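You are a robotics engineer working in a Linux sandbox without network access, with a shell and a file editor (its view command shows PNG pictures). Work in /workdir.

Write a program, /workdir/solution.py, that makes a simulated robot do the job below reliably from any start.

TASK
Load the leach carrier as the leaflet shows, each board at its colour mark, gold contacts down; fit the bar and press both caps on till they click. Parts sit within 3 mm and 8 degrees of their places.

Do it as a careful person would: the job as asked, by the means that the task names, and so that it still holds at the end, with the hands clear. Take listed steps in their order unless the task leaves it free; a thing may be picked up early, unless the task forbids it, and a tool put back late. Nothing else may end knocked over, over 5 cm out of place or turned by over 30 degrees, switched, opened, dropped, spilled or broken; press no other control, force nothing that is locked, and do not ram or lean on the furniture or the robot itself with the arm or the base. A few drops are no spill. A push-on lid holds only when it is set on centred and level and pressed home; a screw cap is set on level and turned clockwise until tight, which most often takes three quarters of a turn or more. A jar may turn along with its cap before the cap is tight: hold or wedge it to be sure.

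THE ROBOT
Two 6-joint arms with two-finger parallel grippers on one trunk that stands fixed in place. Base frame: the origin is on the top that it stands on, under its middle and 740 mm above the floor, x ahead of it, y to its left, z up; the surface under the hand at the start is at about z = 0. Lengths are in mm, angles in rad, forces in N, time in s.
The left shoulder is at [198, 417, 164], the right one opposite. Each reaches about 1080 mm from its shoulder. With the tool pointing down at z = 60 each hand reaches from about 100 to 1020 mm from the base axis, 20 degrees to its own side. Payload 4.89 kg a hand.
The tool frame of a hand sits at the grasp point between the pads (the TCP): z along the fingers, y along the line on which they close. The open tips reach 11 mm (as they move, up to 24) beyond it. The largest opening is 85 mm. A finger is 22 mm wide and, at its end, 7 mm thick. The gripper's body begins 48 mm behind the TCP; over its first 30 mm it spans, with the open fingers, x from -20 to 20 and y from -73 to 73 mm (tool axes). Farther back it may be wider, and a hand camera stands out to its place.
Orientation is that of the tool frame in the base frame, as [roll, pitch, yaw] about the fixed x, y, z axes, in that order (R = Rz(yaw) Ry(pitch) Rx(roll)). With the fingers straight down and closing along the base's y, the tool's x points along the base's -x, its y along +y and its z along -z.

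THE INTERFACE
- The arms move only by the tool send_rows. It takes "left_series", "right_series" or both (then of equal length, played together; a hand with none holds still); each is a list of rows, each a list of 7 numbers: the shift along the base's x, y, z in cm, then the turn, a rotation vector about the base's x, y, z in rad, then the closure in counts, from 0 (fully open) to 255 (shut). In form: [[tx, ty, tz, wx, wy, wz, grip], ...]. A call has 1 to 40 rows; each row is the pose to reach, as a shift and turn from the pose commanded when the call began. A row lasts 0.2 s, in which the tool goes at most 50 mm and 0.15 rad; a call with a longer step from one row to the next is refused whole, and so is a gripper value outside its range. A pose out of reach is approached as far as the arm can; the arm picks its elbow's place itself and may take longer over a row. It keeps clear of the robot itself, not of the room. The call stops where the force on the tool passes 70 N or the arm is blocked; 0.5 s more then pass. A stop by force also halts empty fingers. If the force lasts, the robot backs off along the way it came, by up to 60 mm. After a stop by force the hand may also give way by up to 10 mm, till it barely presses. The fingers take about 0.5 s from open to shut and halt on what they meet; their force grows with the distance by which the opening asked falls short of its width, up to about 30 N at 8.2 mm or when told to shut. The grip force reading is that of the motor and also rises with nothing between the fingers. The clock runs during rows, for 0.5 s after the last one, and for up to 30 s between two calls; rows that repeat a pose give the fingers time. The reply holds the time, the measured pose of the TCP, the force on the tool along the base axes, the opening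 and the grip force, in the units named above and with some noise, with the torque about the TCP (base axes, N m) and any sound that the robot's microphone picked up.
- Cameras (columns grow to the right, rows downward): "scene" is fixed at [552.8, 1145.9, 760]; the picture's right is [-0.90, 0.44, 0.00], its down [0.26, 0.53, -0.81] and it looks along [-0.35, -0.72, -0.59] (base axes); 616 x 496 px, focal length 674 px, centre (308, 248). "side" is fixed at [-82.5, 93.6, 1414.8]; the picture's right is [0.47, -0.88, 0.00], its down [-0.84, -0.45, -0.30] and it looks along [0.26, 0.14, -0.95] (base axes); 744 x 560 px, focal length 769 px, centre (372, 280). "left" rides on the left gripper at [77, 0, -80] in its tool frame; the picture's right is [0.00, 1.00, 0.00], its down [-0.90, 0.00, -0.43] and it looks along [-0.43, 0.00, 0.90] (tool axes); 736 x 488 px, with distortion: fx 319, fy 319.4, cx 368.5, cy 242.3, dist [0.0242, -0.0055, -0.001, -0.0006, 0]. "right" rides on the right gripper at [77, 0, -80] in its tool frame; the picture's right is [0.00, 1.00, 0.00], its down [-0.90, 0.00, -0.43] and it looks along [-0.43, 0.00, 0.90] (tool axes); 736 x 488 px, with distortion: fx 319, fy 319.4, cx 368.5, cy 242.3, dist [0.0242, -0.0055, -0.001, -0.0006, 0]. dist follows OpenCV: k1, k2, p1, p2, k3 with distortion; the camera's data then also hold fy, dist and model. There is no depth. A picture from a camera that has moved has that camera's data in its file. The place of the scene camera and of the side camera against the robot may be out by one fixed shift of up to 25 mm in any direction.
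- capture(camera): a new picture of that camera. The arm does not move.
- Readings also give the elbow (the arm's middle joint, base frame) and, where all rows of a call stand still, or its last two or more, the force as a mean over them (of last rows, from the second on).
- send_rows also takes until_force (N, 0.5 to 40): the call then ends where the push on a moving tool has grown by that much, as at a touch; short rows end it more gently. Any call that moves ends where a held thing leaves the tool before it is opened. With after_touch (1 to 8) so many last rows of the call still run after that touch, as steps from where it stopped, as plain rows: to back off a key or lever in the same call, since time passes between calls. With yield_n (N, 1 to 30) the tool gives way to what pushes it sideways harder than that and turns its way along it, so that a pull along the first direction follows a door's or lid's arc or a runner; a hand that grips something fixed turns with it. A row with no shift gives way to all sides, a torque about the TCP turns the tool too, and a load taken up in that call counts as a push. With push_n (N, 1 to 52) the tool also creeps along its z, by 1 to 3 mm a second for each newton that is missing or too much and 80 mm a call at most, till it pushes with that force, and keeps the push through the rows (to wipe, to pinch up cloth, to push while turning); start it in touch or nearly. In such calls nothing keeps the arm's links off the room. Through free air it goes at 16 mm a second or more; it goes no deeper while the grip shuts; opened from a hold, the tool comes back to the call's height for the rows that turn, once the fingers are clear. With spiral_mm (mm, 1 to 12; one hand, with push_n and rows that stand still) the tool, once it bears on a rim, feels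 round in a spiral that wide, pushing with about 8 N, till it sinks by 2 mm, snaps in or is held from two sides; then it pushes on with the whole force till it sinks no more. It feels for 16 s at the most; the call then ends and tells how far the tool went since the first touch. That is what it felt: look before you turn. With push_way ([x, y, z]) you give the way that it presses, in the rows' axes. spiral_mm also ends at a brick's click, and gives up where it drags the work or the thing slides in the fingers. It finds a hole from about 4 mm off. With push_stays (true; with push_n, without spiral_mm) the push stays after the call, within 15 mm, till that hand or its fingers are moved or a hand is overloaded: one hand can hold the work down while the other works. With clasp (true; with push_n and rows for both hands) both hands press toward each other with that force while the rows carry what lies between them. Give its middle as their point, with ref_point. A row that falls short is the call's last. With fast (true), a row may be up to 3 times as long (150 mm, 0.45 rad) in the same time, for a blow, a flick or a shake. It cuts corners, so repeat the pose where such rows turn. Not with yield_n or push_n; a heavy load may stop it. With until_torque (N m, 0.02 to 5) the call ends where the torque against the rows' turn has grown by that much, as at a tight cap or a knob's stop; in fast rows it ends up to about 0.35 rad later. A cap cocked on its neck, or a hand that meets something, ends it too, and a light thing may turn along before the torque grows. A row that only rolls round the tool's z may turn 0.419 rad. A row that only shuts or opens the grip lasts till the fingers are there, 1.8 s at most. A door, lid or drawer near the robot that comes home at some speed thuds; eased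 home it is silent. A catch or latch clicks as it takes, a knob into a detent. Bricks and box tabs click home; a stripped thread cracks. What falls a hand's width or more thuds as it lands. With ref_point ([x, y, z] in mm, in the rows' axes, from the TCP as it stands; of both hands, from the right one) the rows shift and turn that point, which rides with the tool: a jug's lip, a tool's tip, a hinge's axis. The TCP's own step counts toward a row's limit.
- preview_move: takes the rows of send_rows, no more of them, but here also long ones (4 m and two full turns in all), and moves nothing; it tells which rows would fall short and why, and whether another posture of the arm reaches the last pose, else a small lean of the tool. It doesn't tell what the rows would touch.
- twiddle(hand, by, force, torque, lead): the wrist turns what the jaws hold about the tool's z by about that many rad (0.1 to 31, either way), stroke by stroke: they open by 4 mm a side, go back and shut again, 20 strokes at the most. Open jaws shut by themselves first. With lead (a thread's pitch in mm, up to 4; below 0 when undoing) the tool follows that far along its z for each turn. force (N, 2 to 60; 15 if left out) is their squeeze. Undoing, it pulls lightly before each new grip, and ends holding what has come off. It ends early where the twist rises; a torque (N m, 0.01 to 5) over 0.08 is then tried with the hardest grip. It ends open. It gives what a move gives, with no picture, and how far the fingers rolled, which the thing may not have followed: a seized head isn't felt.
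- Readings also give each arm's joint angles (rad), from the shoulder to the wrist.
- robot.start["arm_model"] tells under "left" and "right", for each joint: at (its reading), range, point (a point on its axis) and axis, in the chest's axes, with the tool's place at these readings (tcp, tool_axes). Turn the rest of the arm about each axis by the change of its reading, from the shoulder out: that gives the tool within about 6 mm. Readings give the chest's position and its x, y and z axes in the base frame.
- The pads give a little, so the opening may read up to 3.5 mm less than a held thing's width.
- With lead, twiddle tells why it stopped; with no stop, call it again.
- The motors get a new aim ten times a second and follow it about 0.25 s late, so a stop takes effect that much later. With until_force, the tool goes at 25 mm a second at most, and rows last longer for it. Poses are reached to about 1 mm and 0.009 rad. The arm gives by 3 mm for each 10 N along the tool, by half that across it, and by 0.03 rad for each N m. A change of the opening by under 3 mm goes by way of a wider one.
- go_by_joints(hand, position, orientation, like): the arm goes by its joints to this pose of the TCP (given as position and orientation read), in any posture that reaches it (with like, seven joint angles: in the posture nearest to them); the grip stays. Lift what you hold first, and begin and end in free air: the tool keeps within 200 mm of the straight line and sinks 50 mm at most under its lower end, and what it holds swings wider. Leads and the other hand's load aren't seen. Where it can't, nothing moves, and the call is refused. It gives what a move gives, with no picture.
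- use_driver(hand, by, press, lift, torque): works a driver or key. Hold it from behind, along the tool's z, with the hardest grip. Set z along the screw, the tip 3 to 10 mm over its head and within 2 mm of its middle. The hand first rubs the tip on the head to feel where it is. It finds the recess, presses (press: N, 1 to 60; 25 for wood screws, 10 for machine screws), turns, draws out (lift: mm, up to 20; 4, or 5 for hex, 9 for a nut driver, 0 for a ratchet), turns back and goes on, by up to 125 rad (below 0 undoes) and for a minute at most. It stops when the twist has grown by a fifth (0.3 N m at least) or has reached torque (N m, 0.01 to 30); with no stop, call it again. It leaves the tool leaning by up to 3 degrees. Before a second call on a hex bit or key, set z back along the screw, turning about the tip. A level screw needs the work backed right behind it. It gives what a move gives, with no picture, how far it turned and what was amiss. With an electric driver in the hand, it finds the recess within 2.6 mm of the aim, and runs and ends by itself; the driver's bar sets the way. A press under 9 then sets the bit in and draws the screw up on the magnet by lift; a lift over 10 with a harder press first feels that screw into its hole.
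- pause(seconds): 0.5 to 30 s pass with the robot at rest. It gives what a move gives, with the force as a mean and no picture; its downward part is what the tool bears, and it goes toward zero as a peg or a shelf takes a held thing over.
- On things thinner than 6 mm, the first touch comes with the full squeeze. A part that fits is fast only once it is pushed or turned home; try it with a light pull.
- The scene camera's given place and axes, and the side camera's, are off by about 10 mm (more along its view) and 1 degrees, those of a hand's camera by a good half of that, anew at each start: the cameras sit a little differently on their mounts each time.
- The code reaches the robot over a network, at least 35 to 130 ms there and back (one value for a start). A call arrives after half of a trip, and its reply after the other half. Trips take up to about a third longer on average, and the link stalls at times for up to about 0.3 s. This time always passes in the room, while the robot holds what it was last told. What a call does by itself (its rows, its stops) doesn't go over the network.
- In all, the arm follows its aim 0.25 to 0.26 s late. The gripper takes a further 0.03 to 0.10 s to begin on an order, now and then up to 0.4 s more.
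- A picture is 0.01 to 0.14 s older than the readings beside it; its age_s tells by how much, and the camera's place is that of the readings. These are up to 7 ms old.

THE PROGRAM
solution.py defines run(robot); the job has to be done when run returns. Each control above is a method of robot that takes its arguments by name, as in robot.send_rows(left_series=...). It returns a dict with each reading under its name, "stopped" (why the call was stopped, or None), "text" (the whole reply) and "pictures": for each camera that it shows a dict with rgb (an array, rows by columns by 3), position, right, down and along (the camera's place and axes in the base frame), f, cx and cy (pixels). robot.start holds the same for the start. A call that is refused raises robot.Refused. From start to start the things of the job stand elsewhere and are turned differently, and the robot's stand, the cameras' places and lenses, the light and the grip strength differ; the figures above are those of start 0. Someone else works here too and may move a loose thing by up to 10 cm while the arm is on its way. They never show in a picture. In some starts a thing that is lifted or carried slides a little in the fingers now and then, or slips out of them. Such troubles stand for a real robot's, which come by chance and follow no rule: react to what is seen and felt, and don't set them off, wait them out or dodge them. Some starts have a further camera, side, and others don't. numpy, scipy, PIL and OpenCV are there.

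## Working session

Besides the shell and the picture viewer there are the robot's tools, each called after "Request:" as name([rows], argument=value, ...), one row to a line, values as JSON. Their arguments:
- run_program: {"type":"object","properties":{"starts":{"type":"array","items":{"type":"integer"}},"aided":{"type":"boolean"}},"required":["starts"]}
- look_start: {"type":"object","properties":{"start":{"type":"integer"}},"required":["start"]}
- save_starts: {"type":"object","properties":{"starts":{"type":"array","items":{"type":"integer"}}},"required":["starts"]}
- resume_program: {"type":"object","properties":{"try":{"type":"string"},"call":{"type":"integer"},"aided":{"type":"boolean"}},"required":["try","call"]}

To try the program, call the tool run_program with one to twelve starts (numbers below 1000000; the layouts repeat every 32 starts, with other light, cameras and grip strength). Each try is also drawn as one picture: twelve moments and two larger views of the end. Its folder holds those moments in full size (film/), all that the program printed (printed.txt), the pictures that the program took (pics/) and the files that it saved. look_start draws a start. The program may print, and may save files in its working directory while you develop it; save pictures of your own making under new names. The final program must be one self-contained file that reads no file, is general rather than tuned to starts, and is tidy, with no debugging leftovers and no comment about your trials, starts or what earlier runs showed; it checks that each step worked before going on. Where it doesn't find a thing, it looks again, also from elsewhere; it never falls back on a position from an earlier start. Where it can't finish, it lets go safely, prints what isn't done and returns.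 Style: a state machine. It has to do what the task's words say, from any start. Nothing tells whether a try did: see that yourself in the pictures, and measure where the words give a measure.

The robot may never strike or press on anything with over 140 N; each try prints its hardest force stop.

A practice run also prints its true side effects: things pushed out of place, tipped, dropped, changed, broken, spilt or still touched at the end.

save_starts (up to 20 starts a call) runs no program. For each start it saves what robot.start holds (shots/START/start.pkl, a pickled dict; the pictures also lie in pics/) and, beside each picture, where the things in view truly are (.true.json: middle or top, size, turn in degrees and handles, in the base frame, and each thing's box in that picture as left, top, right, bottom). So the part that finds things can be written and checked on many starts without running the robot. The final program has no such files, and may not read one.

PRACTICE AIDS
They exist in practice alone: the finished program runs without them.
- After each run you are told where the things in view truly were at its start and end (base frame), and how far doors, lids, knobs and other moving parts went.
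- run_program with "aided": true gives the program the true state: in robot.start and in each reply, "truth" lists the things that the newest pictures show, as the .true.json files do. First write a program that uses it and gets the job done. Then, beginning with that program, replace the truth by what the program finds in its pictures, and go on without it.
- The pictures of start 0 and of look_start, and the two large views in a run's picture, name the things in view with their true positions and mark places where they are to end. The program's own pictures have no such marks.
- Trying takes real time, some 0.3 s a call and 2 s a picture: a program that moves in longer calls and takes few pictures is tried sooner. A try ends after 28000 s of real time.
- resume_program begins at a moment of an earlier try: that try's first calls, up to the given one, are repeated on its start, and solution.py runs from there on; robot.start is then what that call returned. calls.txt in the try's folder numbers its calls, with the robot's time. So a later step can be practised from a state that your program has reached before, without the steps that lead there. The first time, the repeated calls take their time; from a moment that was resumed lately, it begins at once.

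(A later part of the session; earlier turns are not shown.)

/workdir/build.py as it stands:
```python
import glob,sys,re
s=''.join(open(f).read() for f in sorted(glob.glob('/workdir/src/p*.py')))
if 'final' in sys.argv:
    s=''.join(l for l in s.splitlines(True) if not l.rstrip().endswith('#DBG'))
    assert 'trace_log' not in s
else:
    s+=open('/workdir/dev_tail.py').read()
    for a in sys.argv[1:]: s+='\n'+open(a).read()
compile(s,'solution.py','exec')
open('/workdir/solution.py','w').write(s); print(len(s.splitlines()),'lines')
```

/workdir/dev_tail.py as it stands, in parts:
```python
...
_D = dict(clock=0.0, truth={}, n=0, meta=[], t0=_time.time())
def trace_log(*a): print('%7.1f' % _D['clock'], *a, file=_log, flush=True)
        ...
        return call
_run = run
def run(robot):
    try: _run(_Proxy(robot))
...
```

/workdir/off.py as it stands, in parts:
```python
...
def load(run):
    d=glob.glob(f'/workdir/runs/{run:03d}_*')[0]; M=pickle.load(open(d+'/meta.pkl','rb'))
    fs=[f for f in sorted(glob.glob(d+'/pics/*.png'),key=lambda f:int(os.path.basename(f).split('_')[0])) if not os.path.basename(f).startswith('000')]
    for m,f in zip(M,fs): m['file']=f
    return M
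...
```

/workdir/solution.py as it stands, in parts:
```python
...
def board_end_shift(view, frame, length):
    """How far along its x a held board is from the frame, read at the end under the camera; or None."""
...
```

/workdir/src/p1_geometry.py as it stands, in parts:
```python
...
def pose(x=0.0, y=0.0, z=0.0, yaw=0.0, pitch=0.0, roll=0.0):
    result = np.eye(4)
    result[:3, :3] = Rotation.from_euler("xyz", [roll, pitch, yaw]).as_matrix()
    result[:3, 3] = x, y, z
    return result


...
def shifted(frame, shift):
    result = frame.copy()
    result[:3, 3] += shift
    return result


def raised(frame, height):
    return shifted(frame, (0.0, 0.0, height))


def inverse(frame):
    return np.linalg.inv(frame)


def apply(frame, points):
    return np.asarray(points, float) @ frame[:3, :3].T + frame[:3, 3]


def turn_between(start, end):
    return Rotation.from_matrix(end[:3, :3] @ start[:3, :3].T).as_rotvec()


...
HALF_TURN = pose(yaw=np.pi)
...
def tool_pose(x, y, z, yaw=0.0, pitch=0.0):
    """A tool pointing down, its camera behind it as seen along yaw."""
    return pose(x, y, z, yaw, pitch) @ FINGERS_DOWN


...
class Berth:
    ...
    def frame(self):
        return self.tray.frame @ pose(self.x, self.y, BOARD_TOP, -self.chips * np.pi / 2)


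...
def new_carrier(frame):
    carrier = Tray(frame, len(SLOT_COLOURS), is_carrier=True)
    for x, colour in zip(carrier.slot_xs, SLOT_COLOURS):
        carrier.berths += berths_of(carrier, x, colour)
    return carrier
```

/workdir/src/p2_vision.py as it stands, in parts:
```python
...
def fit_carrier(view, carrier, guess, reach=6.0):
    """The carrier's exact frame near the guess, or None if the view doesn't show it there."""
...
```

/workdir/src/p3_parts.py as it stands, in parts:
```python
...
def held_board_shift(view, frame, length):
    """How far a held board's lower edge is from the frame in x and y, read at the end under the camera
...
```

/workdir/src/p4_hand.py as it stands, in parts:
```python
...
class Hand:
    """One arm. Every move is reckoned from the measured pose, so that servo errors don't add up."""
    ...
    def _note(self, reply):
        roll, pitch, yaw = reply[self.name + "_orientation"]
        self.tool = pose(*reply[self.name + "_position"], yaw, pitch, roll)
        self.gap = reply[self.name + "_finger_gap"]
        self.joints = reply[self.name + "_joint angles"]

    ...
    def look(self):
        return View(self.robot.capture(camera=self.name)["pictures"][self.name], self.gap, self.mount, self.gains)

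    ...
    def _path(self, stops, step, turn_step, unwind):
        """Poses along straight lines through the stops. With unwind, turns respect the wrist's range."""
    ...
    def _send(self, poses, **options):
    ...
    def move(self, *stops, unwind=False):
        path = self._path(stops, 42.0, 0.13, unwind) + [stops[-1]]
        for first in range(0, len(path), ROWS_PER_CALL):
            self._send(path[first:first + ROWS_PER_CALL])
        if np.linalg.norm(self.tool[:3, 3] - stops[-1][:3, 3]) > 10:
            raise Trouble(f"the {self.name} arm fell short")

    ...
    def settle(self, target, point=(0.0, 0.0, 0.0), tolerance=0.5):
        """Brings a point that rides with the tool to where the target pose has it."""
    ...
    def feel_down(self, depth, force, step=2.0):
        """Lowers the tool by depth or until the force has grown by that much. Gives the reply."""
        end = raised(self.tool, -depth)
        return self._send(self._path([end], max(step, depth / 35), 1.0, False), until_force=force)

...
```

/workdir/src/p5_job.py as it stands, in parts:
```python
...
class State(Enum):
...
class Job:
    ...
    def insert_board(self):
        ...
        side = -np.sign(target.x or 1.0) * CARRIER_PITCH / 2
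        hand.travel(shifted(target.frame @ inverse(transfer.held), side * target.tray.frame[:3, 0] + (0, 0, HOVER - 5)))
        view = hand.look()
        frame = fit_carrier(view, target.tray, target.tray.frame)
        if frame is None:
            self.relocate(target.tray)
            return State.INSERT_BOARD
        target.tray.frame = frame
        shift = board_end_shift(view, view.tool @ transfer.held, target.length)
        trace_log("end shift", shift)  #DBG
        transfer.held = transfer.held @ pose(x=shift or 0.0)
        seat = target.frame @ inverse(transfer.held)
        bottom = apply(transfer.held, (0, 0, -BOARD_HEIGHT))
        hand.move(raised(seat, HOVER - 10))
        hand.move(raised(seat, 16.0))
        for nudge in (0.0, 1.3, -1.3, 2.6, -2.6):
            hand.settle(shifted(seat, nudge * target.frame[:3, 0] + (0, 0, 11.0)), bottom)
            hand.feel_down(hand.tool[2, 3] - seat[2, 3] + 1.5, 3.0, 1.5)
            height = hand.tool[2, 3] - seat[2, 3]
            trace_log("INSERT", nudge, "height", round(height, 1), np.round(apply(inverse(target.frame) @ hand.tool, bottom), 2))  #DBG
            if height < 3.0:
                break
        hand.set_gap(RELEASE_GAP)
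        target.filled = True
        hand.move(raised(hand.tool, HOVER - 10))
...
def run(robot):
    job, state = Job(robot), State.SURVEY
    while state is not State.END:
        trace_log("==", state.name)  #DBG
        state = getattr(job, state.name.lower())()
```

View /workdir/v/a.png

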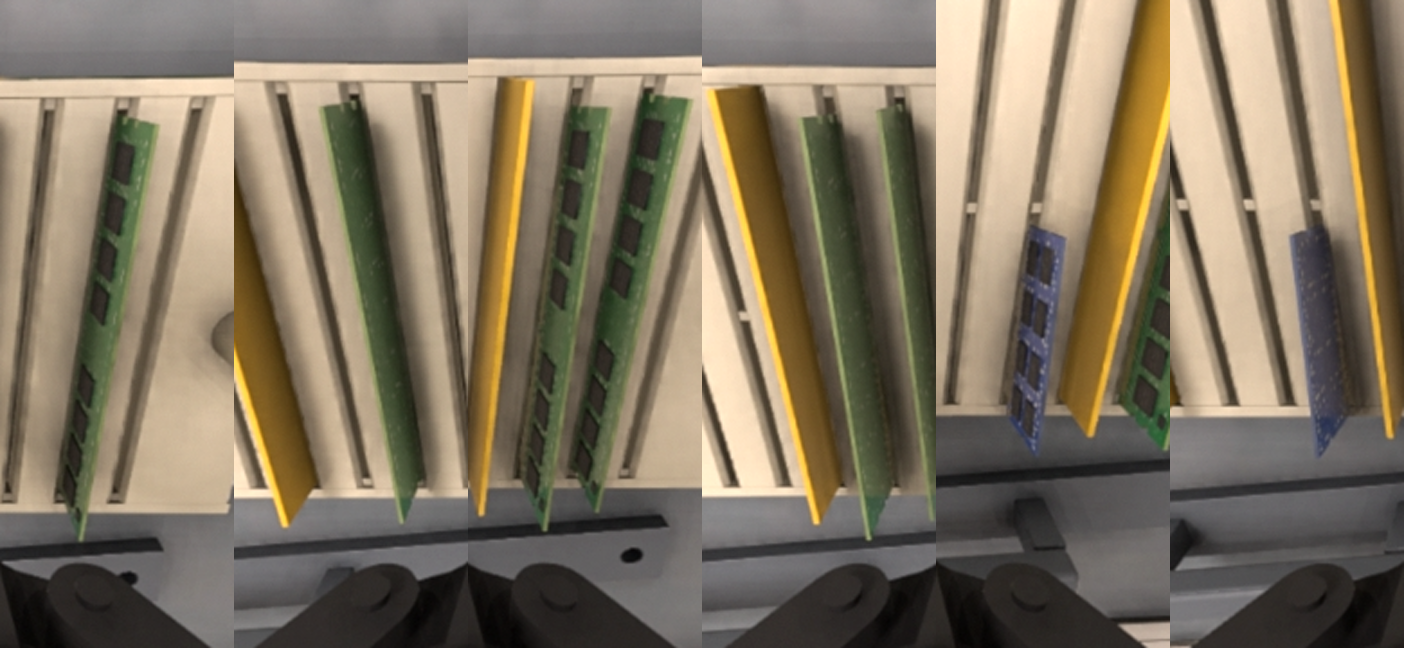

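```bash
cd /workdir && python3 - <<'E'
p='/workdir/dev_tail.py'; s=open(p).read()
s=s.replace("_run = run\n",'''def _mk(name): return globals()[name].__new__(globals()[name])
class _P(_pickle.Pickler):
    def persistent_id(s, o):
        if isinstance(o, _Proxy): return ('robot',)
        if isinstance(o, type) and globals().get(o.__name__) is o and o.__module__ == __name__: return ('cls', o.__name__)
        if isinstance(o, State): return ('state', o.name)
        if isinstance(o, dict) and 'rgb' in o: return ('pic',)
        return None
class _U(_pickle.Unpickler):
    def persistent_load(s, k):
        return {'robot': lambda: _D['robot'], 'cls': lambda: globals()[k[1]], 'state': lambda: State[k[1]], 'pic': lambda: None}[k[0]]()
def checkpoint(job, state):
    trace_log('==', state.name, 'after call', _D['n'])
    _D.setdefault('ck', {})
    import io
    f = io.BytesIO(); _P(f).dump((job, state)); _D['ck'][_D['n']] = f.getvalue()
    _pickle.dump(_D['ck'], open('ck.pkl', 'wb'))
def restore(robot, path, call):
    import io
    _D['robot'] = robot; _D['n'] = call
    job, state = _U(io.BytesIO(_pickle.load(open(path, 'rb'))[call])).load()
    for h in job.hands:
        h.lens = dict(f=319.0, fy=319.4, cx=368.5, cy=242.3, dist=[0.0242, -0.0055, -0.001, -0.0006, 0], rgb=np.zeros((488, 736, 3)))
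        h._note(robot.start)
    return job, state
_run = run
''')
open(p,'w').write(s)
p='/workdir/src/p5_job.py'; s=open(p).read()
s=s.replace('trace_log("==", state.name)  #DBG','checkpoint(job, state)  #DBG')
open(p,'w').write(s)
p='/workdir/build.py'; s=open(p).read()
s=s.replace("assert 'trace_log' not in s","assert 'trace_log' not in s and 'checkpoint' not in s")
open(p,'w').write(s)
E
grep -E "^ +1(4[4-9]|5[0-9]|6[0-3])\." runs/012_start1/log.txt | cut -c1-150 | tail -22; sed -n '120,124p' runs/012_start1/calls.txt
cat > e1.py <<'E'
def _run(robot):
    robot.start['pictures']={'left':None}
    h=Hand(robot,'left'); h.mount=np.array([-0.0006,-0.0043,0.0015,1.5014,-1.8095,-2.5616]); h.grip=255; h.holding=True
    c=new_carrier(pose(327.68,133.2,0,np.radians(-89.23))); t=c.berths[1]
    v=h.look()
    held=inverse(tool_pose(0,0,-13.8,np.pi,0)@pose(z=-24))
    if (h.tool@held)[:3,0]@t.frame[:3,0]<0: held=held@HALF_TURN
    sh=held_board_shift(v,v.tool@held,t.length); trace_log('shift',sh)
    held=held@pose(x=sh[0]); seat=t.frame@inverse(held); bottom=apply(held,(0,0,-30))
    h.move(raised(seat,50)); h.move(raised(seat,14))
    def rel(): return np.round(apply(inverse(t.frame)@h.tool,bottom)+(0,0,30),2), np.round(turn_between(seat,h.tool)@t.frame[:3,:3]*1000,1)
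    for y in (0,-0.8,0.8,-1.6,1.6):
        h.settle(shifted(seat,y*t.frame[:3,1]+(0,0,10)),bottom,0.35)
        for k in range(9):
            r=h._send([raised(h.tool,-1.5)]*4,)
            F=np.array(r['left_force'])@t.frame[:3,:3]; T=np.array(r['left_ft_torque'])@t.frame[:3,:3]
            trace_log('P',y,*rel(),F.round(1),T.round(2))
            if abs(F[2])>6 or rel()[0][2]<1: break
        h.move(raised(h.tool,14))
        v=h.look(); trace_log('P truth',[(q['centre'],q['tilt']) for q in _D['truth'] if 'carrier' in q['name'] or q['centre'][2]>29], fit_carrier(v,c,c.frame))
E
python3 build.py e1.py
```

```text
  148.8 #113  mv l 3 [331.0, 401.2, 110.6] F [-0.5, -0.3, -1.3] [-0.01, -0.01, -0.04] gap 6.8   
  148.8 #114 PIC 22 left ['pick_board', 'run']
  148.8 top edge 0.6818181818181818 [0.8 0.4]
  148.8 top end 1.0 True
  150.1 #115  mv l 3 [328.5, 399.2, 67.2] F [-0.7, -0.3, -0.8] [-0.02, 0.02, -0.03] gap 6.8   
  151.1 #116  mv l 2 [330.9, 401.6, 67.5] F [-0.9, 0.3, 0.2] [-0.01, 0.01, -0.03] gap 6.8   
  152.1 #117  mv l 2 [330.8, 400.7, 67.3] F [1.0, -0.2, 0.0] [0.0, 0.04, 0.0] gap 6.8   
  152.1 settled 3 [0.63 0.33 0.3 ] [-1.6 -0.  -6.4]
  154.4 #118  mv l 9 [330.8, 399.8, 47.9] F [0.6, 0.0, -0.4] [0.03, 0.01, -0.02] gap 6.8 {'until_force': 6.0}  
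  155.8 #119  mv l 3 [330.8, 400.0, 48.0] F [-0.4, -0.1, 0.1] [0.03, -0.04, -0.08] gap 2.6   
  156.9 #120  mv l 3 [329.4, 398.3, 114.6] F [-0.5, 0.2, -0.4] [0.0, 0.01, -0.01] gap 2.1   
  156.9 == INSERT_BOARD
  158.9 #122  mv l 7 [326.7, 204.3, 104.8] F [-0.5, 0.2, 0.2] [0.0, 0.0, 0.0] gap 2.1   
  158.9 #123 PIC 23 left ['insert_board', 'run']
  158.9 fit [327.68 133.3 ] -89.21 [('rail', 77, 1.0), ('end', 19, 0.59), ('slot', 238, 0.88)]
  158.9 end shift -3.499999999999737
  160.1 #124  mv l 2 [323.2, 213.3, 97.6] F [-0.4, -0.4, 0.4] [0.0, 0.0, 0.02] gap 2.1   
  161.0 #125  mv l 2 [325.2, 213.4, 63.3] F [0.4, -0.1, 0.6] [0.02, -0.01, 0.0] gap 2.1   
  162.0 #126  mv l 2 [324.1, 213.2, 58.8] F [-1.0, -0.3, -0.3] [-0.04, 0.02, 0.01] gap 2.1   
  162.0 settled 1 [ 0.21  0.17 -0.21] [-5.5 -5.1  1.3]
  163.5 #127  mv l 9 [323.8, 213.3, 54.3] F [0.3, -0.4, -0.1] [-0.02, 0.02, 0.01] gap 2.1 {'until_force': 3.0} stopped in row 5 (left hand): the force
  163.5 INSERT 0.0 height 6.3 [  0.08  -0.27 -23.71]
120 156.9 s send_rows
121 157.0 s preview_move
122 158.9 s send_rows
123 159.0 s capture
124 160.1 s send_rows
1315 lines
```

Request:
resume_program(try="runs/012_start1", call=122, aided=true)

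```text
start 1: the program ran to its end; ended at 201 s after 47 calls; force stops 0; side effects: lc green1 is still touched; picture: runs/013_start1/film.png
truly, at the start (base frame, mm): leach carrier middle [328.0, 133.0, 29.0], turned -89.0 degrees; green desktop board middle [331.0, 401.0, 23.0], turned 1.0 degrees; green desktop board middle [333.0, 313.0, 23.0], turned 1.0 degrees; green desktop board middle [283.0, -88.0, 23.0], turned -11.0 degrees; yellow divider middle [332.0, 335.0, 23.0], turned 1.0 degrees; blue laptop board middle [295.0, 378.0, 23.0], turned 1.0 degrees; blue laptop board middle [367.0, 380.0, 23.0], turned 1.0 degrees; blue laptop board middle [252.0, -60.0, 23.0], turned -11.0 degrees; blue laptop board middle [323.0, -73.0, 23.0], turned -11.0 degrees; blue laptop board middle [236.0, -147.0, 23.0], turned -11.0 degrees; blue laptop board middle [306.0, -160.0, 23.0], turned -11.0 degrees; yellow divider middle [279.0, -110.0, 23.0], turned -11.0 degrees; red desktop board middle [330.0, 423.0, 23.0], turned 1.0 degrees; red desktop board middle [332.0, 357.0, 23.0], turned 1.0 degrees; red desktop board middle [275.0, -132.0, 23.0], turned -11.0 degrees; grey clamp bar middle [460.0, 123.0, 24.0], turned -84.0 degrees
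truly, at the end (base frame, mm): leach carrier middle [328.0, 133.0, 29.0], turned -89.0 degrees; green desktop board middle [327.0, 212.0, 37.0], turned 1.0 degrees; green desktop board middle [332.0, 312.0, 23.0], turned 1.0 degrees; green desktop board middle [283.0, -88.0, 23.0], turned -11.0 degrees; yellow divider middle [328.0, 93.0, 23.0], turned -179.0 degrees; blue laptop board middle [295.0, 377.0, 23.0], turned 1.0 degrees; blue laptop board middle [367.0, 379.0, 23.0], turned 1.0 degrees; blue laptop board middle [252.0, -60.0, 23.0], turned -11.0 degrees; blue laptop board middle [323.0, -73.0, 23.0], turned -11.0 degrees; blue laptop board middle [236.0, -147.0, 23.0], turned -11.0 degrees; blue laptop board middle [306.0, -160.0, 23.0], turned -11.0 degrees; yellow divider middle [326.0, 173.0, 28.0], turned 1.0 degrees; red desktop board middle [330.0, 422.0, 23.0], turned 1.0 degrees; red desktop board middle [331.0, 356.0, 23.0], turned 1.0 degrees; red desktop board middle [275.0, -132.0, 23.0], turned -11.0 degrees; grey clamp bar middle [460.0, 123.0, 24.0], turned -84.0 degrees
calls 47 pics 6 real 141
```

```bash
cd /workdir && grep -E " P |shift|settled" runs/013_start1/log.txt | cut -c1-170
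```

```text
    0.0 shift [ 1.3   -0.723]
  164.4 settled 5 [ 0.31  0.12 -0.29] [ 1.7 -7.  -0.2]
  165.8 P 0 [-0.14 -0.04  9.01] [ 3.6 -9.   0.2] [-1.5 -0.7 21.4] [ 0.02  0.01 -0.03]
  166.8 P truth [([328.0, 133.0, 29.0], 0), ([325.0, 214.0, 32.0], 3)] [[  0.014   1.      0.    327.588]
  172.7 settled 5 [-0.39  0.17  0.  ] [ 0.4  0.  -0.2]
  174.0 P -0.8 [ 0.31 -0.91  9.7 ] [-0.4 -3.   0.2] [-0.3  0.3  1.9] [ 0.03 -0.14 -0.01]
  175.4 P -0.8 [ 0.32 -0.71  8.7 ] [-0.4 -3.   0.2] [ 0.2 -0.2  7.4] [-0.   -0.14 -0.03]
  176.3 P truth [([328.0, 133.0, 29.0], 0), ([328.0, 214.0, 39.0], 3)] [[  0.014   1.      0.    327.74 ]
  178.4 settled 2 [ 0.08 -0.12 -0.6 ] [-4.6 -0.1  0.8]
  179.7 P 0.8 [-0.06  0.99  8.9 ] [-5.6 -3.  -0.9] [-0.2 -3.2  3.4] [-0.14 -0.13 -0.01]
  181.1 P 0.8 [0.31 1.28 9.1 ] [-5.6 -2.  -0.9] [ 0.8 -4.3  6.6] [-0.12 -0.13 -0.01]
  182.1 P truth [([328.0, 133.0, 29.0], 0), ([329.0, 212.0, 38.0], 3)] [[  0.014   1.      0.    327.75 ]
  188.1 settled 5 [0.14 0.24 0.2 ] [-3.6  3.   1.8]
  189.5 P -1.6 [-0.4  -1.81  9.2 ] [-0.6  2.  -0.8] [0.2 4.2 0.8] [ 0.16 -0.09  0.01]
  190.8 P -1.6 [-0.51 -1.35  8.9 ] [-1.6  0.  -0.8] [1.2 1.  5.8] [ 0.06 -0.19  0.02]
  192.2 P -1.6 [-0.31 -1.23  8.7 ] [-3.6  0.  -0.8] [1.7 1.3 9.3] [ 0.03 -0.17  0.01]
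  193.2 P truth [([328.0, 134.0, 29.0], 0), ([329.0, 216.0, 36.0], 3)] [[  0.014   1.      0.    327.688]
  196.2 settled 3 [ 0.07 -0.04  0.5 ] [ 0.6  0.  -2.2]
  197.6 P 1.6 [-0.07  1.64  9.1 ] [0.6 0.  2.2] [ 0.1 -1.3  1.6] [-0.04 -0.01 -0.04]
  198.9 P 1.6 [-0.17  1.54  9.1 ] [0.6 0.  2.2] [ 1.5 -1.4  6. ] [-0.05 -0.03 -0.08]
  200.3 P 1.6 [-0.27  1.54  9.  ] [0.6 0.  2.2] [ 1.7 -1.6  8.8] [-0.03 -0.04 -0.05]
  201.2 P truth [([328.0, 133.0, 29.0], 0), ([327.0, 212.0, 37.0], 3)] [[  0.015   1.      0.    327.81 ]
```

```bash
cd /workdir && python3 - <<'E'
p='/workdir/src/p5_job.py'; s=open(p).read()
s=s.replace('''        shift = board_end_shift(view, view.tool @ transfer.held, target.length)
        trace_log("end shift", shift)  #DBG
        transfer.held = transfer.held @ pose(x=shift or 0.0)
''','''        shift = held_board_shift(view, view.tool @ transfer.held, target.length)
        trace_log("end shift", shift)  #DBG
        if shift is not None:
            transfer.held = transfer.held @ pose(*shift)
''')
s=s.replace('''        hand.move(raised(seat, 16.0))
''','''        hand.move(raised(seat, 16.0))
        if 'probe' in globals(): probe(self, hand, target, seat, bottom)  #DBG
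''')
open(p,'w').write(s)
E
cat > e1.py <<'E'
LOADING_ORDER=("blue","yellow","green","red")
_n=[0]
def probe(job,h,t,seat,bottom):
    def rel(): return np.round(apply(inverse(t.frame)@h.tool,bottom)+(0,0,30),2), np.round(turn_between(seat,h.tool)@t.frame[:3,:3]*1000,1)
    trace_log('P board x axis',t.frame[:3,0],'berth y',t.y)
    for x,y in [(0,0),(.5,0),(-.5,0),(1,0),(-1,0),(1.5,0),(-1.5,0),(0,.6),(0,-.6),(0,1.2),(0,-1.2),(0,2),(0,-2)]:
        h.settle(shifted(seat,t.frame[:3,:3]@(x,y,11.5)),bottom,0.45)
        a=rel()[0]
        r=h.feel_down(a[2]+1.5,2.5,1.0)
        F=np.array(r[h.name+'_force'])@t.frame[:3,:3]; T=np.array(r[h.name+'_ft_torque'])@t.frame[:3,:3]
        trace_log('P',x,y,'from',a,'to',*rel(),F.round(1),T.round(2))
        h.move(raised(seat,13))
    v=h.look(); trace_log('P truth',[(q['centre'],q['tilt']) for q in _D['truth'] if 'carrier' in q['name'] or q['centre'][2]>29]); fit_carrier(v,job.carrier,job.carrier.frame)
    _n[0]+=1
    if _n[0]==2: raise SystemError
    job.carrier.berths=[b for b in job.carrier.berths if b.colour not in('blue','yellow')]
E
python3 build.py e1.py
```

```text
1313 lines
```

Request:
run_program(starts=[1], aided=true)

```text
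start 1: the program ran to its end; ended at 299 s after 247 calls; force stops 0; side effects: lc green1 is still touched; picture: runs/014_start1/film.png
truly, at the start (base frame, mm): leach carrier middle [328.0, 133.0, 29.0], turned -89.0 degrees; green desktop board middle [331.0, 401.0, 23.0], turned 1.0 degrees; green desktop board middle [333.0, 313.0, 23.0], turned 1.0 degrees; green desktop board middle [283.0, -88.0, 23.0], turned -11.0 degrees; yellow divider middle [332.0, 335.0, 23.0], turned 1.0 degrees; blue laptop board middle [295.0, 378.0, 23.0], turned 1.0 degrees; blue laptop board middle [367.0, 380.0, 23.0], turned 1.0 degrees; blue laptop board middle [252.0, -60.0, 23.0], turned -11.0 degrees; blue laptop board middle [323.0, -73.0, 23.0], turned -11.0 degrees; blue laptop board middle [236.0, -147.0, 23.0], turned -11.0 degrees; blue laptop board middle [306.0, -160.0, 23.0], turned -11.0 degrees; yellow divider middle [279.0, -110.0, 23.0], turned -11.0 degrees; red desktop board middle [330.0, 423.0, 23.0], turned 1.0 degrees; red desktop board middle [332.0, 357.0, 23.0], turned 1.0 degrees; red desktop board middle [275.0, -132.0, 23.0], turned -11.0 degrees; grey clamp bar middle [460.0, 123.0, 24.0], turned -84.0 degrees
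truly, at the end (base frame, mm): leach carrier middle [328.0, 133.0, 29.0], turned -89.0 degrees; green desktop board middle [327.0, 212.0, 36.0], turned 1.0 degrees; green desktop board middle [333.0, 313.0, 23.0], turned 1.0 degrees; green desktop board middle [283.0, -88.0, 23.0], turned -11.0 degrees; yellow divider middle [332.0, 335.0, 23.0], turned 1.0 degrees; blue laptop board middle [295.0, 378.0, 23.0], turned 1.0 degrees; blue laptop board middle [367.0, 154.0, 28.0], turned 0.0 degrees; blue laptop board middle [252.0, -60.0, 23.0], turned -11.0 degrees; blue laptop board middle [323.0, -73.0, 23.0], turned -11.0 degrees; blue laptop board middle [236.0, -147.0, 23.0], turned -11.0 degrees; blue laptop board middle [306.0, -160.0, 23.0], turned -11.0 degrees; yellow divider middle [279.0, -110.0, 23.0], turned -11.0 degrees; red desktop board middle [330.0, 423.0, 23.0], turned 1.0 degrees; red desktop board middle [332.0, 357.0, 23.0], turned 1.0 degrees; red desktop board middle [275.0, -132.0, 23.0], turned -11.0 degrees; grey clamp bar middle [460.0, 123.0, 24.0], turned -84.0 degrees
Traceback (most recent call last):
  File "solution.py", line 1293, in run
    try: _run(_Proxy(robot))
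         ~~~~^^^^^^^^^^^^^^^
  File "solution.py", line 1229, in run
    state = getattr(job, state.name.lower())()
  File "solution.py", line 1192, in insert_board
    if 'probe' in globals(): probe(self, hand, target, seat, bottom)  #DBG
                             ~~~~~^^^^^^^^^^^^^^^^^^^^^^^^^^^^^^^^^^
  File "solution.py", line 1312, in probe
    if _n[0]==2: raise SystemError
                 ^^^^^^^^^^^^^^^^^
SystemError

calls 247 pics 22 real 234
```

```bash
cd /workdir && grep -E " P |shift|INSERT |fit " runs/014_start1/log.txt | cut -c1-170
```

```text
  105.0 fit [327.83 132.95] -89.34 [('rail', 110, 1.0), ('end', 53, 1.0), ('slot', 313, 0.9)]
  105.0 end shift [-0.5  -0.39]
  107.1 P board x axis [-1.    -0.012  0.   ] berth y 35.9
  110.6 P 0 0 from [-0.07  0.39 11.8 ] to [-0.57  0.3   8.1 ] [-1.6  5.   4.1] [-0.6  0.5  0.6] [ 0.02  0.02 -0.01]
  119.2 P 0.5 0 from [-0.24 -0.41 12.51] to [ 0.46 -0.62  6.91] [-6.6  9.  -0.9] [-1.  -0.3  0.1] [0.   0.01 0.  ]
  125.8 P -0.5 0 from [-0.76  0.04 12.1 ] to [-1.56 -0.06  8.9 ] [ 1.6  7.  -0.9] [ 0.9 -0.7  0.2] [-0.01  0.02  0.01]
  130.8 P 1 0 from [ 0.92 -0.12 11.  ] to [ 0.33 -0.12  7.2 ] [ 0.6 -0.  -0.9] [-0.2 -1.4  0.5] [-0.02  0.03  0.04]
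  139.1 P -1 0 from [-0.56 -0.31 11.8 ] to [-0.96 -0.28  9.01] [-8.6  0.  -0.9] [0.7 0.1 0.6] [-0.03  0.02  0.  ]
  146.6 P 1.5 0 from [ 1.31 -0.19 12.  ] to [1.01 0.01 7.8 ] [1.6 3.  4.1] [-0.5  0.5  0.8] [-0.02 -0.06 -0.01]
  150.2 P -1.5 0 from [-1.16 -0.2  11.5 ] to [-2.05  0.21  9.2 ] [ 0.6 -5.  -3.9] [ 0.3 -0.5  0.3] [0.   0.02 0.02]
  153.6 P 0 0.6 from [ 0.26  0.41 11.5 ] to [-0.74  0.72  9.  ] [-3.6  2.   1.1] [-0.2  0.1  0.2] [-0.04 -0.01 -0.03]
  157.4 P 0 -0.6 from [ 0.03 -0.25 11.6 ] to [-0.16  0.06  7.3 ] [4.6 0.  1.1] [-0.6  0.7  0.1] [ 0.05 -0.02  0.  ]
  161.9 P 0 1.2 from [ 0.05  1.45 11.4 ] to [-0.95  1.67  8.8 ] [4.6 0.  1.1] [-0.5  0.   0.3] [-0.01 -0.01  0.03]
  170.7 P 0 -1.2 from [ 0.81 -1.59 11.4 ] to [ 0.82 -1.09  7.4 ] [ 3.6 -7.   1.1] [ 0.1  0.1 -0.2] [ 0.01 -0.03  0.  ]
  178.8 P 0 2 from [-0.2   1.81 11.2 ] to [-0.22  1.81  8.9 ] [-3.6  2.   8.1] [0.  1.1 0.8] [0.   0.   0.01]
  183.2 P 0 -2 from [ 0.31 -1.89 11.  ] to [ 0.3 -2.6  8.3] [ 5.6 -7.  -0.9] [0.4 0.4 0.2] [ 0.    0.   -0.02]
  184.2 P truth [([328.0, 133.0, 29.0], 0), ([363.0, 154.0, 36.0], 0)]
  184.2 fit [327.31 133.1 ] -89.31 [('rail', 16, 1.0), ('end', 34, 1.0), ('slot', 297, 0.91)]
  186.7 INSERT 0.0 height 8.6 [ -0.53   1.22 -21.4 ]
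  191.1 INSERT 1.3 height 7.0 [  0.73  -0.46 -23.  ]
  194.2 INSERT -1.3 height 9.0 [ -2.16   0.27 -21.  ]
  199.4 INSERT 2.6 height 8.0 [  3.42   0.65 -22.  ]
  206.6 INSERT -2.6 height 9.2 [ -4.03   0.03 -20.8 ]
  224.9 fit [327.51 133.09] -89.31 [('rail', 106, 0.97), ('end', 32, 1.0), ('slot', 279, 0.88)]
  224.9 end shift [-0.8   -0.311]
  226.9 P board x axis [-1.    -0.012  0.   ] berth y 0.0
  230.8 P 0 0 from [-0.11 -0.11 11.61] to [0.91 0.28 7.61] [-6.6  5.  -1.4] [-1.  -0.3  0.6] [0.02 0.06 0.  ]
  239.5 P 0.5 0 from [ 1.22 -0.27 11.4 ] to [ 0.82 -0.26  6.3 ] [-0.6 -5.  -1.4] [-1.1  0.4 -0.5] [-0.01 -0.04 -0.01]
  246.1 P -0.5 0 from [-0.86 -0.05 11.6 ] to [-0.39  0.54  7.9 ] [1.6 5.  0.6] [-0.9 -0.7 -0.7] [ 0.    0.06 -0.03]
  251.8 P 1 0 from [ 0.92 -0.01 11.6 ] to [ 0.14 -0.2   7.4 ] [-1.6 -3.   0.6] [ 0.4 -0.1 -0.3] [0.   0.   0.02]
  255.5 P -1 0 from [-1.2   0.15 11.9 ] to [-0.86 -0.2   6.9 ] [ 0.4  4.  -0.4] [ 0.4 -0.2 -0.6] [-0.02  0.01  0.01]
  259.1 P 1.5 0 from [ 1.42  0.13 11.1 ] to [1.19 0.89 8.5 ] [-1.6 -4.   0.6] [ 0.1 -1.3  0.7] [-0.04  0.    0.  ]
  263.6 P -1.5 0 from [-1.58 -0.38 11.9 ] to [-2.66  0.03  7.8 ] [ 0.6 -3.   0.6] [ 0.1 -0.7  0.1] [0.   0.03 0.02]
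  270.4 P 0 0.6 from [ 0.05  0.54 11.8 ] to [-0.1   0.34  7.4 ] [ 1.6  5.  -0.4] [ 0.2 -0.4 -0.6] [-0.03  0.08  0.02]
  276.5 P 0 -0.6 from [ 0.31 -0.8  11.9 ] to [ 0.41 -0.96  6.7 ] [-0.6 -5.  -0.4] [ 0.8  0.3 -1.3] [-0.02 -0.02 -0.01]
  280.2 P 0 1.2 from [ 0.36  1.14 11.6 ] to [0.55 0.74 8.  ] [-0.6  4.   0.6] [ 0.4 -0.7 -0.3] [ 0.    0.03 -0.02]
  287.7 P 0 -1.2 from [ 0.07 -1.51 11.2 ] to [ 0.27 -1.11  7.5 ] [0.6 3.  0.6] [ 0.   0.3 -0.5] [-0.01  0.06 -0.03]
  291.0 P 0 2 from [ 0.01  1.84 10.7 ] to [0.11 2.04 9.  ] [ 1.6  3.  -0.4] [-0.2 -0.1  0.6] [-0.01  0.04  0.  ]
  297.8 P 0 -2 from [ 0.22 -1.67 11.7 ] to [ 0.52 -1.67  7.7 ] [ 1.6  4.  -0.4] [-0.3  0.3  0.4] [-0.02  0.02  0.02]
  298.8 P truth [([328.0, 133.0, 29.0], 0), ([327.0, 212.0, 36.0], 1)]
  298.8 fit [327.71 133.23] -89.23 [('rail', 58, 0.92), ('end', 15, 1.0), ('slot', 214, 0.91)]
```

```bash
cd /workdir && python3 - <<'E'
p='/workdir/src/p5_job.py'; s=open(p).read()
s=s.replace("transfer.held @ pose(*shift)","transfer.held @ pose(shift[0])")
open(p,'w').write(s)
E
cat > e1.py <<'E'
LOADING_ORDER=("blue","yellow","green","red")
_n=[0]
def probe(job,h,t,seat,bottom):
    def rel(): return np.round(apply(inverse(t.frame)@h.tool,bottom)+(0,0,30),2), np.round(turn_between(seat,h.tool)@t.frame[:3,:3]*1000,1)
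    for opt in (dict(yield_n=1,until_force=5),dict(until_force=8),dict(yield_n=1,until_force=9)):
      trace_log('P',opt)
      for x,y in [(0,0),(0,.8),(0,-.8),(0,1.6),(.6,-.3),(-.6,.3)]+([(2,0)] if opt['until_force']==9 else []):
        h.settle(shifted(seat,t.frame[:3,:3]@(x,y,11.5)),bottom,0.45)
        a=rel()[0]
        r=h._send(h._path([raised(h.tool,-a[2]-1.5)],1.0,1,False),**opt)
        F=np.array(r[h.name+'_force'])@t.frame[:3,:3]; T=np.array(r[h.name+'_ft_torque'])@t.frame[:3,:3]
        trace_log('P',x,y,'from',a,'to',*rel(),F.round(1),T.round(2),(r['stopped'] or '')[:20])
        h.move(raised(h.tool,13-rel()[0][2]))
      v=h.look(); trace_log('P truth',[(q['centre'],q['tilt']) for q in _D['truth'] if 'carrier' in q['name'] or q['centre'][2]>29]); fit_carrier(v,job.carrier,job.carrier.frame)
    _n[0]+=1
    if _n[0]==2: raise SystemError
    job.carrier.berths=[b for b in job.carrier.berths if b.colour not in('blue','yellow')]
E
python3 build.py e1.py
```

```text
1314 lines
```

Request:
run_program(starts=[1], aided=true)

```text
start 1: the program ran to its end; ended at 381 s after 287 calls; force stops 0; side effects: lc green1 is still touched; picture: runs/015_start1/film.png
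truly, at the start (base frame, mm): leach carrier middle [328.0, 133.0, 29.0], turned -89.0 degrees; green desktop board middle [331.0, 401.0, 23.0], turned 1.0 degrees; green desktop board middle [333.0, 313.0, 23.0], turned 1.0 degrees; green desktop board middle [283.0, -88.0, 23.0], turned -11.0 degrees; yellow divider middle [332.0, 335.0, 23.0], turned 1.0 degrees; blue laptop board middle [295.0, 378.0, 23.0], turned 1.0 degrees; blue laptop board middle [367.0, 380.0, 23.0], turned 1.0 degrees; blue laptop board middle [252.0, -60.0, 23.0], turned -11.0 degrees; blue laptop board middle [323.0, -73.0, 23.0], turned -11.0 degrees; blue laptop board middle [236.0, -147.0, 23.0], turned -11.0 degrees; blue laptop board middle [306.0, -160.0, 23.0], turned -11.0 degrees; yellow divider middle [279.0, -110.0, 23.0], turned -11.0 degrees; red desktop board middle [330.0, 423.0, 23.0], turned 1.0 degrees; red desktop board middle [332.0, 357.0, 23.0], turned 1.0 degrees; red desktop board middle [275.0, -132.0, 23.0], turned -11.0 degrees; grey clamp bar middle [460.0, 123.0, 24.0], turned -84.0 degrees
truly, at the end (base frame, mm): leach carrier middle [327.0, 133.0, 29.0], turned -89.0 degrees; green desktop board middle [324.0, 214.0, 38.0], turned 1.0 degrees; green desktop board middle [333.0, 313.0, 23.0], turned 1.0 degrees; green desktop board middle [283.0, -88.0, 23.0], turned -11.0 degrees; yellow divider middle [332.0, 335.0, 23.0], turned 1.0 degrees; blue laptop board middle [295.0, 378.0, 23.0], turned 1.0 degrees; blue laptop board middle [363.0, 153.0, 28.0], turned 1.0 degrees; blue laptop board middle [252.0, -60.0, 23.0], turned -11.0 degrees; blue laptop board middle [323.0, -73.0, 23.0], turned -11.0 degrees; blue laptop board middle [236.0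, -147.0, 23.0], turned -11.0 degrees; blue laptop board middle [306.0, -160.0, 23.0], turned -11.0 degrees; yellow divider middle [279.0, -110.0, 23.0], turned -11.0 degrees; red desktop board middle [330.0, 423.0, 23.0], turned 1.0 degrees; red desktop board middle [332.0, 357.0, 23.0], turned 1.0 degrees; red desktop board middle [275.0, -132.0, 23.0], turned -11.0 degrees; grey clamp bar middle [460.0, 123.0, 24.0], turned -84.0 degrees
Traceback (most recent call last):
  File "solution.py", line 1293, in run
    try: _run(_Proxy(robot))
         ~~~~^^^^^^^^^^^^^^^
  File "solution.py", line 1229, in run
    state = getattr(job, state.name.lower())()
  File "solution.py", line 1192, in insert_board
    if 'probe' in globals(): probe(self, hand, target, seat, bottom)  #DBG
                             ~~~~~^^^^^^^^^^^^^^^^^^^^^^^^^^^^^^^^^^
  File "solution.py", line 1313, in probe
    if _n[0]==2: raise SystemError
                 ^^^^^^^^^^^^^^^^^
SystemError

calls 287 pics 26 real 312
```

```bash
cd /workdir && grep -E " P |shift|INSERT |fit " runs/015_start1/log.txt | cut -c1-170
```

```text
  102.7 fit [327.53 133.11] -89.36 [('rail', 53, 1.0), ('end', 53, 1.0), ('slot', 325, 0.93)]
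  102.7 end shift [-0.7   -0.366]
  104.9 P {'yield_n': 1, 'until_force': 5}
  111.9 P 0 0 from [ 0.06  0.09 11.1 ] to [ 0.48 -0.12 -0.1 ] [-0.4 -0.   4.4] [ 1.7 -0.4  3.8] [ 0.01  0.05 -0.02] 
  117.8 P 0 0.8 from [-0.23  0.43 11.6 ] to [-0.32  0.33  7.2 ] [ 0.6 -0.  -4.6] [-0.3 -0.2  0.7] [-0.02 -0.04  0.  ] stopped in row 8 (le
  124.0 P 0 -0.8 from [-0.13 -0.62 11.  ] to [ 0.57 -0.73  0.2 ] [-0.6 -0.   4.4] [1.1 0.8 0.9] [0.01 0.02 0.01] stopped in row 13 (l
  127.6 P 0 1.6 from [-0.3   1.48 11.8 ] to [-0.62  1.79  8.6 ] [-0.6 -2.   4.4] [-0.7 -0.9  0.9] [-0.   -0.02 -0.03] stopped in row 6 (le
  137.6 P 0.6 -0.3 from [ 0.38 -0.18 11.3 ] to [ 0.58 -0.08 -0.1 ] [ 0.4 -0.  -3.6] [0.  0.1 2.7] [0.03 0.03 0.01] 
  142.5 P -0.6 0.3 from [-0.51  0.48 12.  ] to [-0.63  0.49  7.4 ] [-0.6 -2.   4.4] [1.  0.2 0.8] [ 0.02 -0.04 -0.04] stopped in row 8 (le
  143.4 P truth [([328.0, 133.0, 29.0], 0), ([364.0, 153.0, 35.0], 0)]
  143.4 fit [326.98 132.94] -89.31 [('rail', 17, 1.0), ('end', 22, 0.69), ('slot', 295, 0.9)]
  143.4 P {'until_force': 8}
  152.5 P 0 0 from [ 0.66 -0.18 11.  ] to [ 0.58 -0.28  0.2 ] [ 0.6 -0.  -3.6] [ 0.6 -0.   2.9] [-0.01  0.05  0.  ] 
  156.5 P 0 0.8 from [ 0.17  0.73 10.9 ] to [-1.09  1.24  8.2 ] [ 0.6  7.  -3.6] [0.5 1.  1.4] [-0.03  0.01 -0.03] stopped in row 7 (le
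  165.6 P 0 -0.8 from [-0.14 -0.17 11.3 ] to [-1.   -0.01  7.8 ] [-0.6  7.  -3.6] [ 0.5 -0.6  0.4] [0.   0.01 0.01] stopped in row 9 (le
  172.6 P 0 1.6 from [-0.02  1.24 11.4 ] to [-0.17  0.96  7.9 ] [-3.6 -1.  -6.6] [-0.1 -0.4  2.4] [-0.04 -0.04 -0.04] stopped in row 8 (le
  177.9 P 0.6 -0.3 from [ 0.66 -0.07 12.  ] to [ 1.43 -0.83  0.3 ] [-0.4 -4.   2.4] [ 0.7 -0.9  5.8] [-0.   -0.27 -0.02] 
  184.0 P -0.6 0.3 from [-0.33  0.53 11.4 ] to [-0.72 -0.07  7.2 ] [0.6 5.  1.4] [ 0.1 -0.   0.3] [-0.03  0.01  0.  ] stopped in row 8 (le
  184.9 P truth [([327.0, 133.0, 29.0], 0), ([364.0, 153.0, 36.0], 2)]
  184.9 fit [326.89 132.91] -89.2 [('rail', 17, 1.0), ('end', 33, 1.0), ('slot', 301, 0.91)]
  184.9 P {'yield_n': 1, 'until_force': 9}
  191.6 P 0 0 from [ 0.28 -0.13 10.9 ] to [ 0.31 -0.29  4.91] [-4.6  9.   1.4] [ 1.3  1.1 -0.4] [-0.01  0.01  0.03] stopped in row 11 (l
  196.6 P 0 0.8 from [ 0.13  1.05 11.5 ] to [0.18 0.24 3.7 ] [-1.6  0.  -0.6] [-0.1 -1.1 -1.3] [-0.01  0.    0.01] stopped in row 13 (l
  201.4 P 0 -0.8 from [-0.21 -1.02 11.1 ] to [-0.41 -0.56  3.2 ] [-1.6  7.  -0.6] [-0.2  0.6  1.1] [-0.02  0.06 -0.01] stopped in row 13 (l
  207.1 P 0 1.6 from [ 0.22  1.89 11.9 ] to [0.14 1.3  9.6 ] [-2.6 -6.  -6.6] [-0.4 -1.5  2.1] [-0.03 -0.02 -0.02] stopped in row 7 (le
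  213.2 P 0.6 -0.3 from [ 0.27 -0.24 11.4 ] to [ 0.69 -0.25  2.61] [ 1.6 12.   2.4] [ 1.2 -1.   1.6] [-0.02  0.04 -0.02] stopped in row 13 (l
  219.3 P -0.6 0.3 from [-0.52  0.19 11.8 ] to [-0.52 -0.11  2.6 ] [-0.6  5.  -5.6] [ 1.1 -0.5  3. ] [-0.01  0.02  0.  ] stopped in row 14 (l
  229.4 P 2 0 from [ 1.58 -0.38 11.6 ] to [ 1.69 -0.48  2.3 ] [-1.6  2.  -0.6] [1.5 0.3 2.6] [-0.03  0.08 -0.04] stopped in row 14 (l
  230.3 P truth [([327.0, 133.0, 29.0], 0), ([362.0, 154.0, 38.0], 8)]
  230.3 fit [326.55 132.7 ] -89.21 [('rail', 16, 1.0), ('end', 28, 0.82), ('slot', 299, 0.91)]
  236.5 INSERT 0.0 height 2.6 [  0.28  -0.03 -27.4 ]
  257.4 fit [326.87 132.87] -89.19 [('rail', 106, 0.96), ('end', 23, 0.72), ('slot', 281, 0.88)]
  257.4 end shift [-1.6   -0.339]
  259.6 P {'yield_n': 1, 'until_force': 5}
  263.8 P 0 0 from [ 0.    0.11 11.1 ] to [-0.19 -0.19 -0.1 ] [-0.6  3.   1.5] [ 0.8 -0.1  2.8] [-0.02  0.07  0.02] 
  269.6 P 0 0.8 from [-0.09  0.51 11.3 ] to [-0.1  -0.09  6.5 ] [-0.6  1.   0.5] [ 0.6 -0.1 -0.4] [-0.   -0.02 -0.05] stopped in row 8 (le
  275.6 P 0 -0.8 from [ 0.28 -1.1  11.3 ] to [ 0.2 -0.9  0. ] [-0.6  3.   1.5] [ 0.4 -0.4  3.5] [-0.02  0.07  0.02] 
  279.3 P 0 1.6 from [ 0.02  1.41 11.9 ] to [-0.08  1.21  8.2 ] [-0.6  1.   1.5] [-0.2 -0.4  0.7] [0.   0.   0.01] stopped in row 6 (le
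  287.1 P 0.6 -0.3 from [ 0.55 -0.68 11.6 ] to [ 0.71 -0.58  3.37] [ -0.6 -16.   -5.5] [1. 1. 0.] [0.05 0.01 0.05] stopped in row 13 (l
  292.1 P -0.6 0.3 from [-0.64  0.49 11.3 ] to [-1.04  0.03  0.02] [-0.4  9.   1.5] [ 2.  -0.6  3.5] [-0.04  0.22 -0.02] 
  293.1 P truth [([327.0, 133.0, 29.0], 0), ([326.0, 213.0, 34.0], 1)]
  293.1 fit [326.78 133.08] -89.17 [('rail', 63, 1.0), ('end', 15, 1.0), ('slot', 208, 0.9)]
  293.1 P {'until_force': 8}
  297.6 P 0 0 from [-0.05 -0.3  11.8 ] to [-0.87  0.08  0.31] [-1.6  5.  -0.5] [ 0.8 -0.   1.1] [-0.04  0.17 -0.01] 
  301.6 P 0 0.8 from [-0.14  0.97 11.7 ] to [0.06 0.58 7.31] [-5.6  7.   5.5] [ 0.6 -0.9  0.8] [-0.   -0.02  0.04] stopped in row 8 (le
  311.7 P 0 -0.8 from [ 0.98 -0.32 11.61] to [-0.29 -0.4  -0.18] [ 3.6 10.  -3.5] [ 1.3 -0.5  2.2] [-0.03  0.15  0.05] 
  316.1 P 0 1.6 from [-0.1   1.2  11.51] to [-0.58  0.   -0.18] [ 3.6 10.  -3.5] [ 0.4 -0.   1.7] [0.02 0.14 0.03] 
  323.0 P 0.6 -0.3 from [ 0.51 -0.15 11.99] to [-0.21 -0.57  2.9 ] [4.6 1.  3.5] [-0.8  0.2  0.3] [ 0.02  0.01 -0.01] stopped in row 13 (l
  329.1 P -0.6 0.3 from [-0.73  0.45 11.4 ] to [-0.43  0.47  0.02] [-8.6  9.   1.6] [ 1.2 -3.7  4.5] [-0.16  0.17 -0.04] 
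  330.0 P truth [([327.0, 133.0, 29.0], 0), ([326.0, 211.0, 36.0], 1)]
  330.0 fit [326.82 132.25] -89.16 [('rail', 62, 1.0), ('end', 15, 1.0), ('slot', 216, 0.92)]
  330.0 P {'yield_n': 1, 'until_force': 9}
  336.3 P 0 0 from [ 0.14  0.28 11.5 ] to [0.17 0.39 2.58] [  3.6 -10.    1.5] [ 1.3 -0.6  2.9] [-0.03 -0.01 -0.03] stopped in row 14 (l
  342.4 P 0 0.8 from [-0.04  1.2  11.3 ] to [-0.76  0.12  0.32] [-0.6 12.  -2.5] [ 0.7 -1.2  3.3] [-0.05  0.19  0.04] 
  348.4 P 0 -0.8 from [-0.26 -0.48 11.31] to [-0.57 -0.24  0.22] [ 0.6 12.  -0.5] [ 1.  -0.6  2.4] [0.   0.21 0.01] 
  358.2 P 0 1.6 from [ 0.35  1.11 11.38] to [0.43 0.48 2.28] [-3.6 -9.   1.5] [ 0.9 -0.3  1.5] [-0.01  0.01 -0.02] stopped in row 13 (l
  367.9 P 0.6 -0.3 from [-0.06 -0.33 11.2 ] to [ 0.26 -0.6   2.39] [ 1.6 -3.   1.5] [-0.2  0.6 -0.5] [0.02 0.03 0.  ] stopped in row 13 (l
  375.1 P -0.6 0.3 from [-0.36  0.47 11.58] to [-0.94  0.23  0.3 ] [-0.4  2.   1.5] [1.2 0.4 4.1] [ 0.    0.22 -0.02] 
  380.1 P 2 0 from [ 1.92 -0.21 11.89] to [2.04 0.1  1.98] [-0.4 -7.  -0.5] [ 0.2 -0.3  2.6] [0.   0.04 0.02] stopped in row 13 (l
  381.1 P truth [([327.0, 133.0, 29.0], 0), ([324.0, 214.0, 38.0], 3)]
  381.1 fit [326.77 132.71] -89.12 [('rail', 56, 0.9), ('end', 15, 1.0), ('slot', 207, 0.88)]
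```

```bash
cd /workdir && cat > e2.py <<'E'
def _run(robot):
    h=Hand(robot,'right'); r=robot._r
    T=tool_pose(330,100,100,0.3); h.move(T); h.move(T)
    for name,opt in (('plain',{}),('yield',dict(yield_n=30)),('until',dict(until_force=30))):
      for ax in (0,2):
        p0=h.tool[:3,3].copy(); j0=np.array(h.joints); R0=h.tool.copy()
        d=np.zeros(3); d[ax]=0.03 if ax==0 else -0.1
        for k in range(12):
            q=r.send_rows(right_series=[[*d,0,0,0,0]],**opt); h._note(q)
            trace_log(name,ax,k,np.round(h.tool[:3,3]-p0-d*10*(k+1),1),np.round(turn_between(R0,h.tool)*1000),np.round((np.array(h.joints)-j0)*1000).astype(int))
E
python3 build.py e2.py
```

```text
1307 lines
```

Request:
run_program(starts=[1])

```text
start 1: the program ran to its end; ended at 58 s after 74 calls; force stops 0; side effects: none; picture: runs/016_start1/film.png
truly, at the start (base frame, mm): leach carrier middle [328.0, 133.0, 29.0], turned -89.0 degrees; green desktop board middle [331.0, 401.0, 23.0], turned 1.0 degrees; green desktop board middle [333.0, 313.0, 23.0], turned 1.0 degrees; green desktop board middle [283.0, -88.0, 23.0], turned -11.0 degrees; yellow divider middle [332.0, 335.0, 23.0], turned 1.0 degrees; blue laptop board middle [295.0, 378.0, 23.0], turned 1.0 degrees; blue laptop board middle [367.0, 380.0, 23.0], turned 1.0 degrees; blue laptop board middle [252.0, -60.0, 23.0], turned -11.0 degrees; blue laptop board middle [323.0, -73.0, 23.0], turned -11.0 degrees; blue laptop board middle [236.0, -147.0, 23.0], turned -11.0 degrees; blue laptop board middle [306.0, -160.0, 23.0], turned -11.0 degrees; yellow divider middle [279.0, -110.0, 23.0], turned -11.0 degrees; red desktop board middle [330.0, 423.0, 23.0], turned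 1.0 degrees; red desktop board middle [332.0, 357.0, 23.0], turned 1.0 degrees; red desktop board middle [275.0, -132.0, 23.0], turned -11.0 degrees; grey clamp bar middle [460.0, 123.0, 24.0], turned -84.0 degrees
truly, at the end (base frame, mm): leach carrier middle [248.0, 112.0, 29.0], turned -88.0 degrees; green desktop board middle [331.0, 401.0, 23.0], turned 1.0 degrees; green desktop board middle [333.0, 313.0, 23.0], turned 1.0 degrees; green desktop board middle [283.0, -88.0, 23.0], turned -11.0 degrees; yellow divider middle [332.0, 335.0, 23.0], turned 1.0 degrees; blue laptop board middle [295.0, 378.0, 23.0], turned 1.0 degrees; blue laptop board middle [367.0, 380.0, 23.0], turned 1.0 degrees; blue laptop board middle [252.0, -60.0, 23.0], turned -11.0 degrees; blue laptop board middle [323.0, -73.0, 23.0], turned -11.0 degrees; blue laptop board middle [236.0, -147.0, 23.0], turned -11.0 degrees; blue laptop board middle [306.0, -160.0, 23.0], turned -11.0 degrees; yellow divider middle [279.0, -110.0, 23.0], turned -11.0 degrees; red desktop board middle [330.0, 423.0, 23.0], turned 1.0 degrees; red desktop board middle [332.0, 357.0, 23.0], turned 1.0 degrees; red desktop board middle [275.0, -132.0, 23.0], turned -11.0 degrees; grey clamp bar middle [460.0, 123.0, 24.0], turned -84.0 degrees
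calls 2 pics 0 real 30
```

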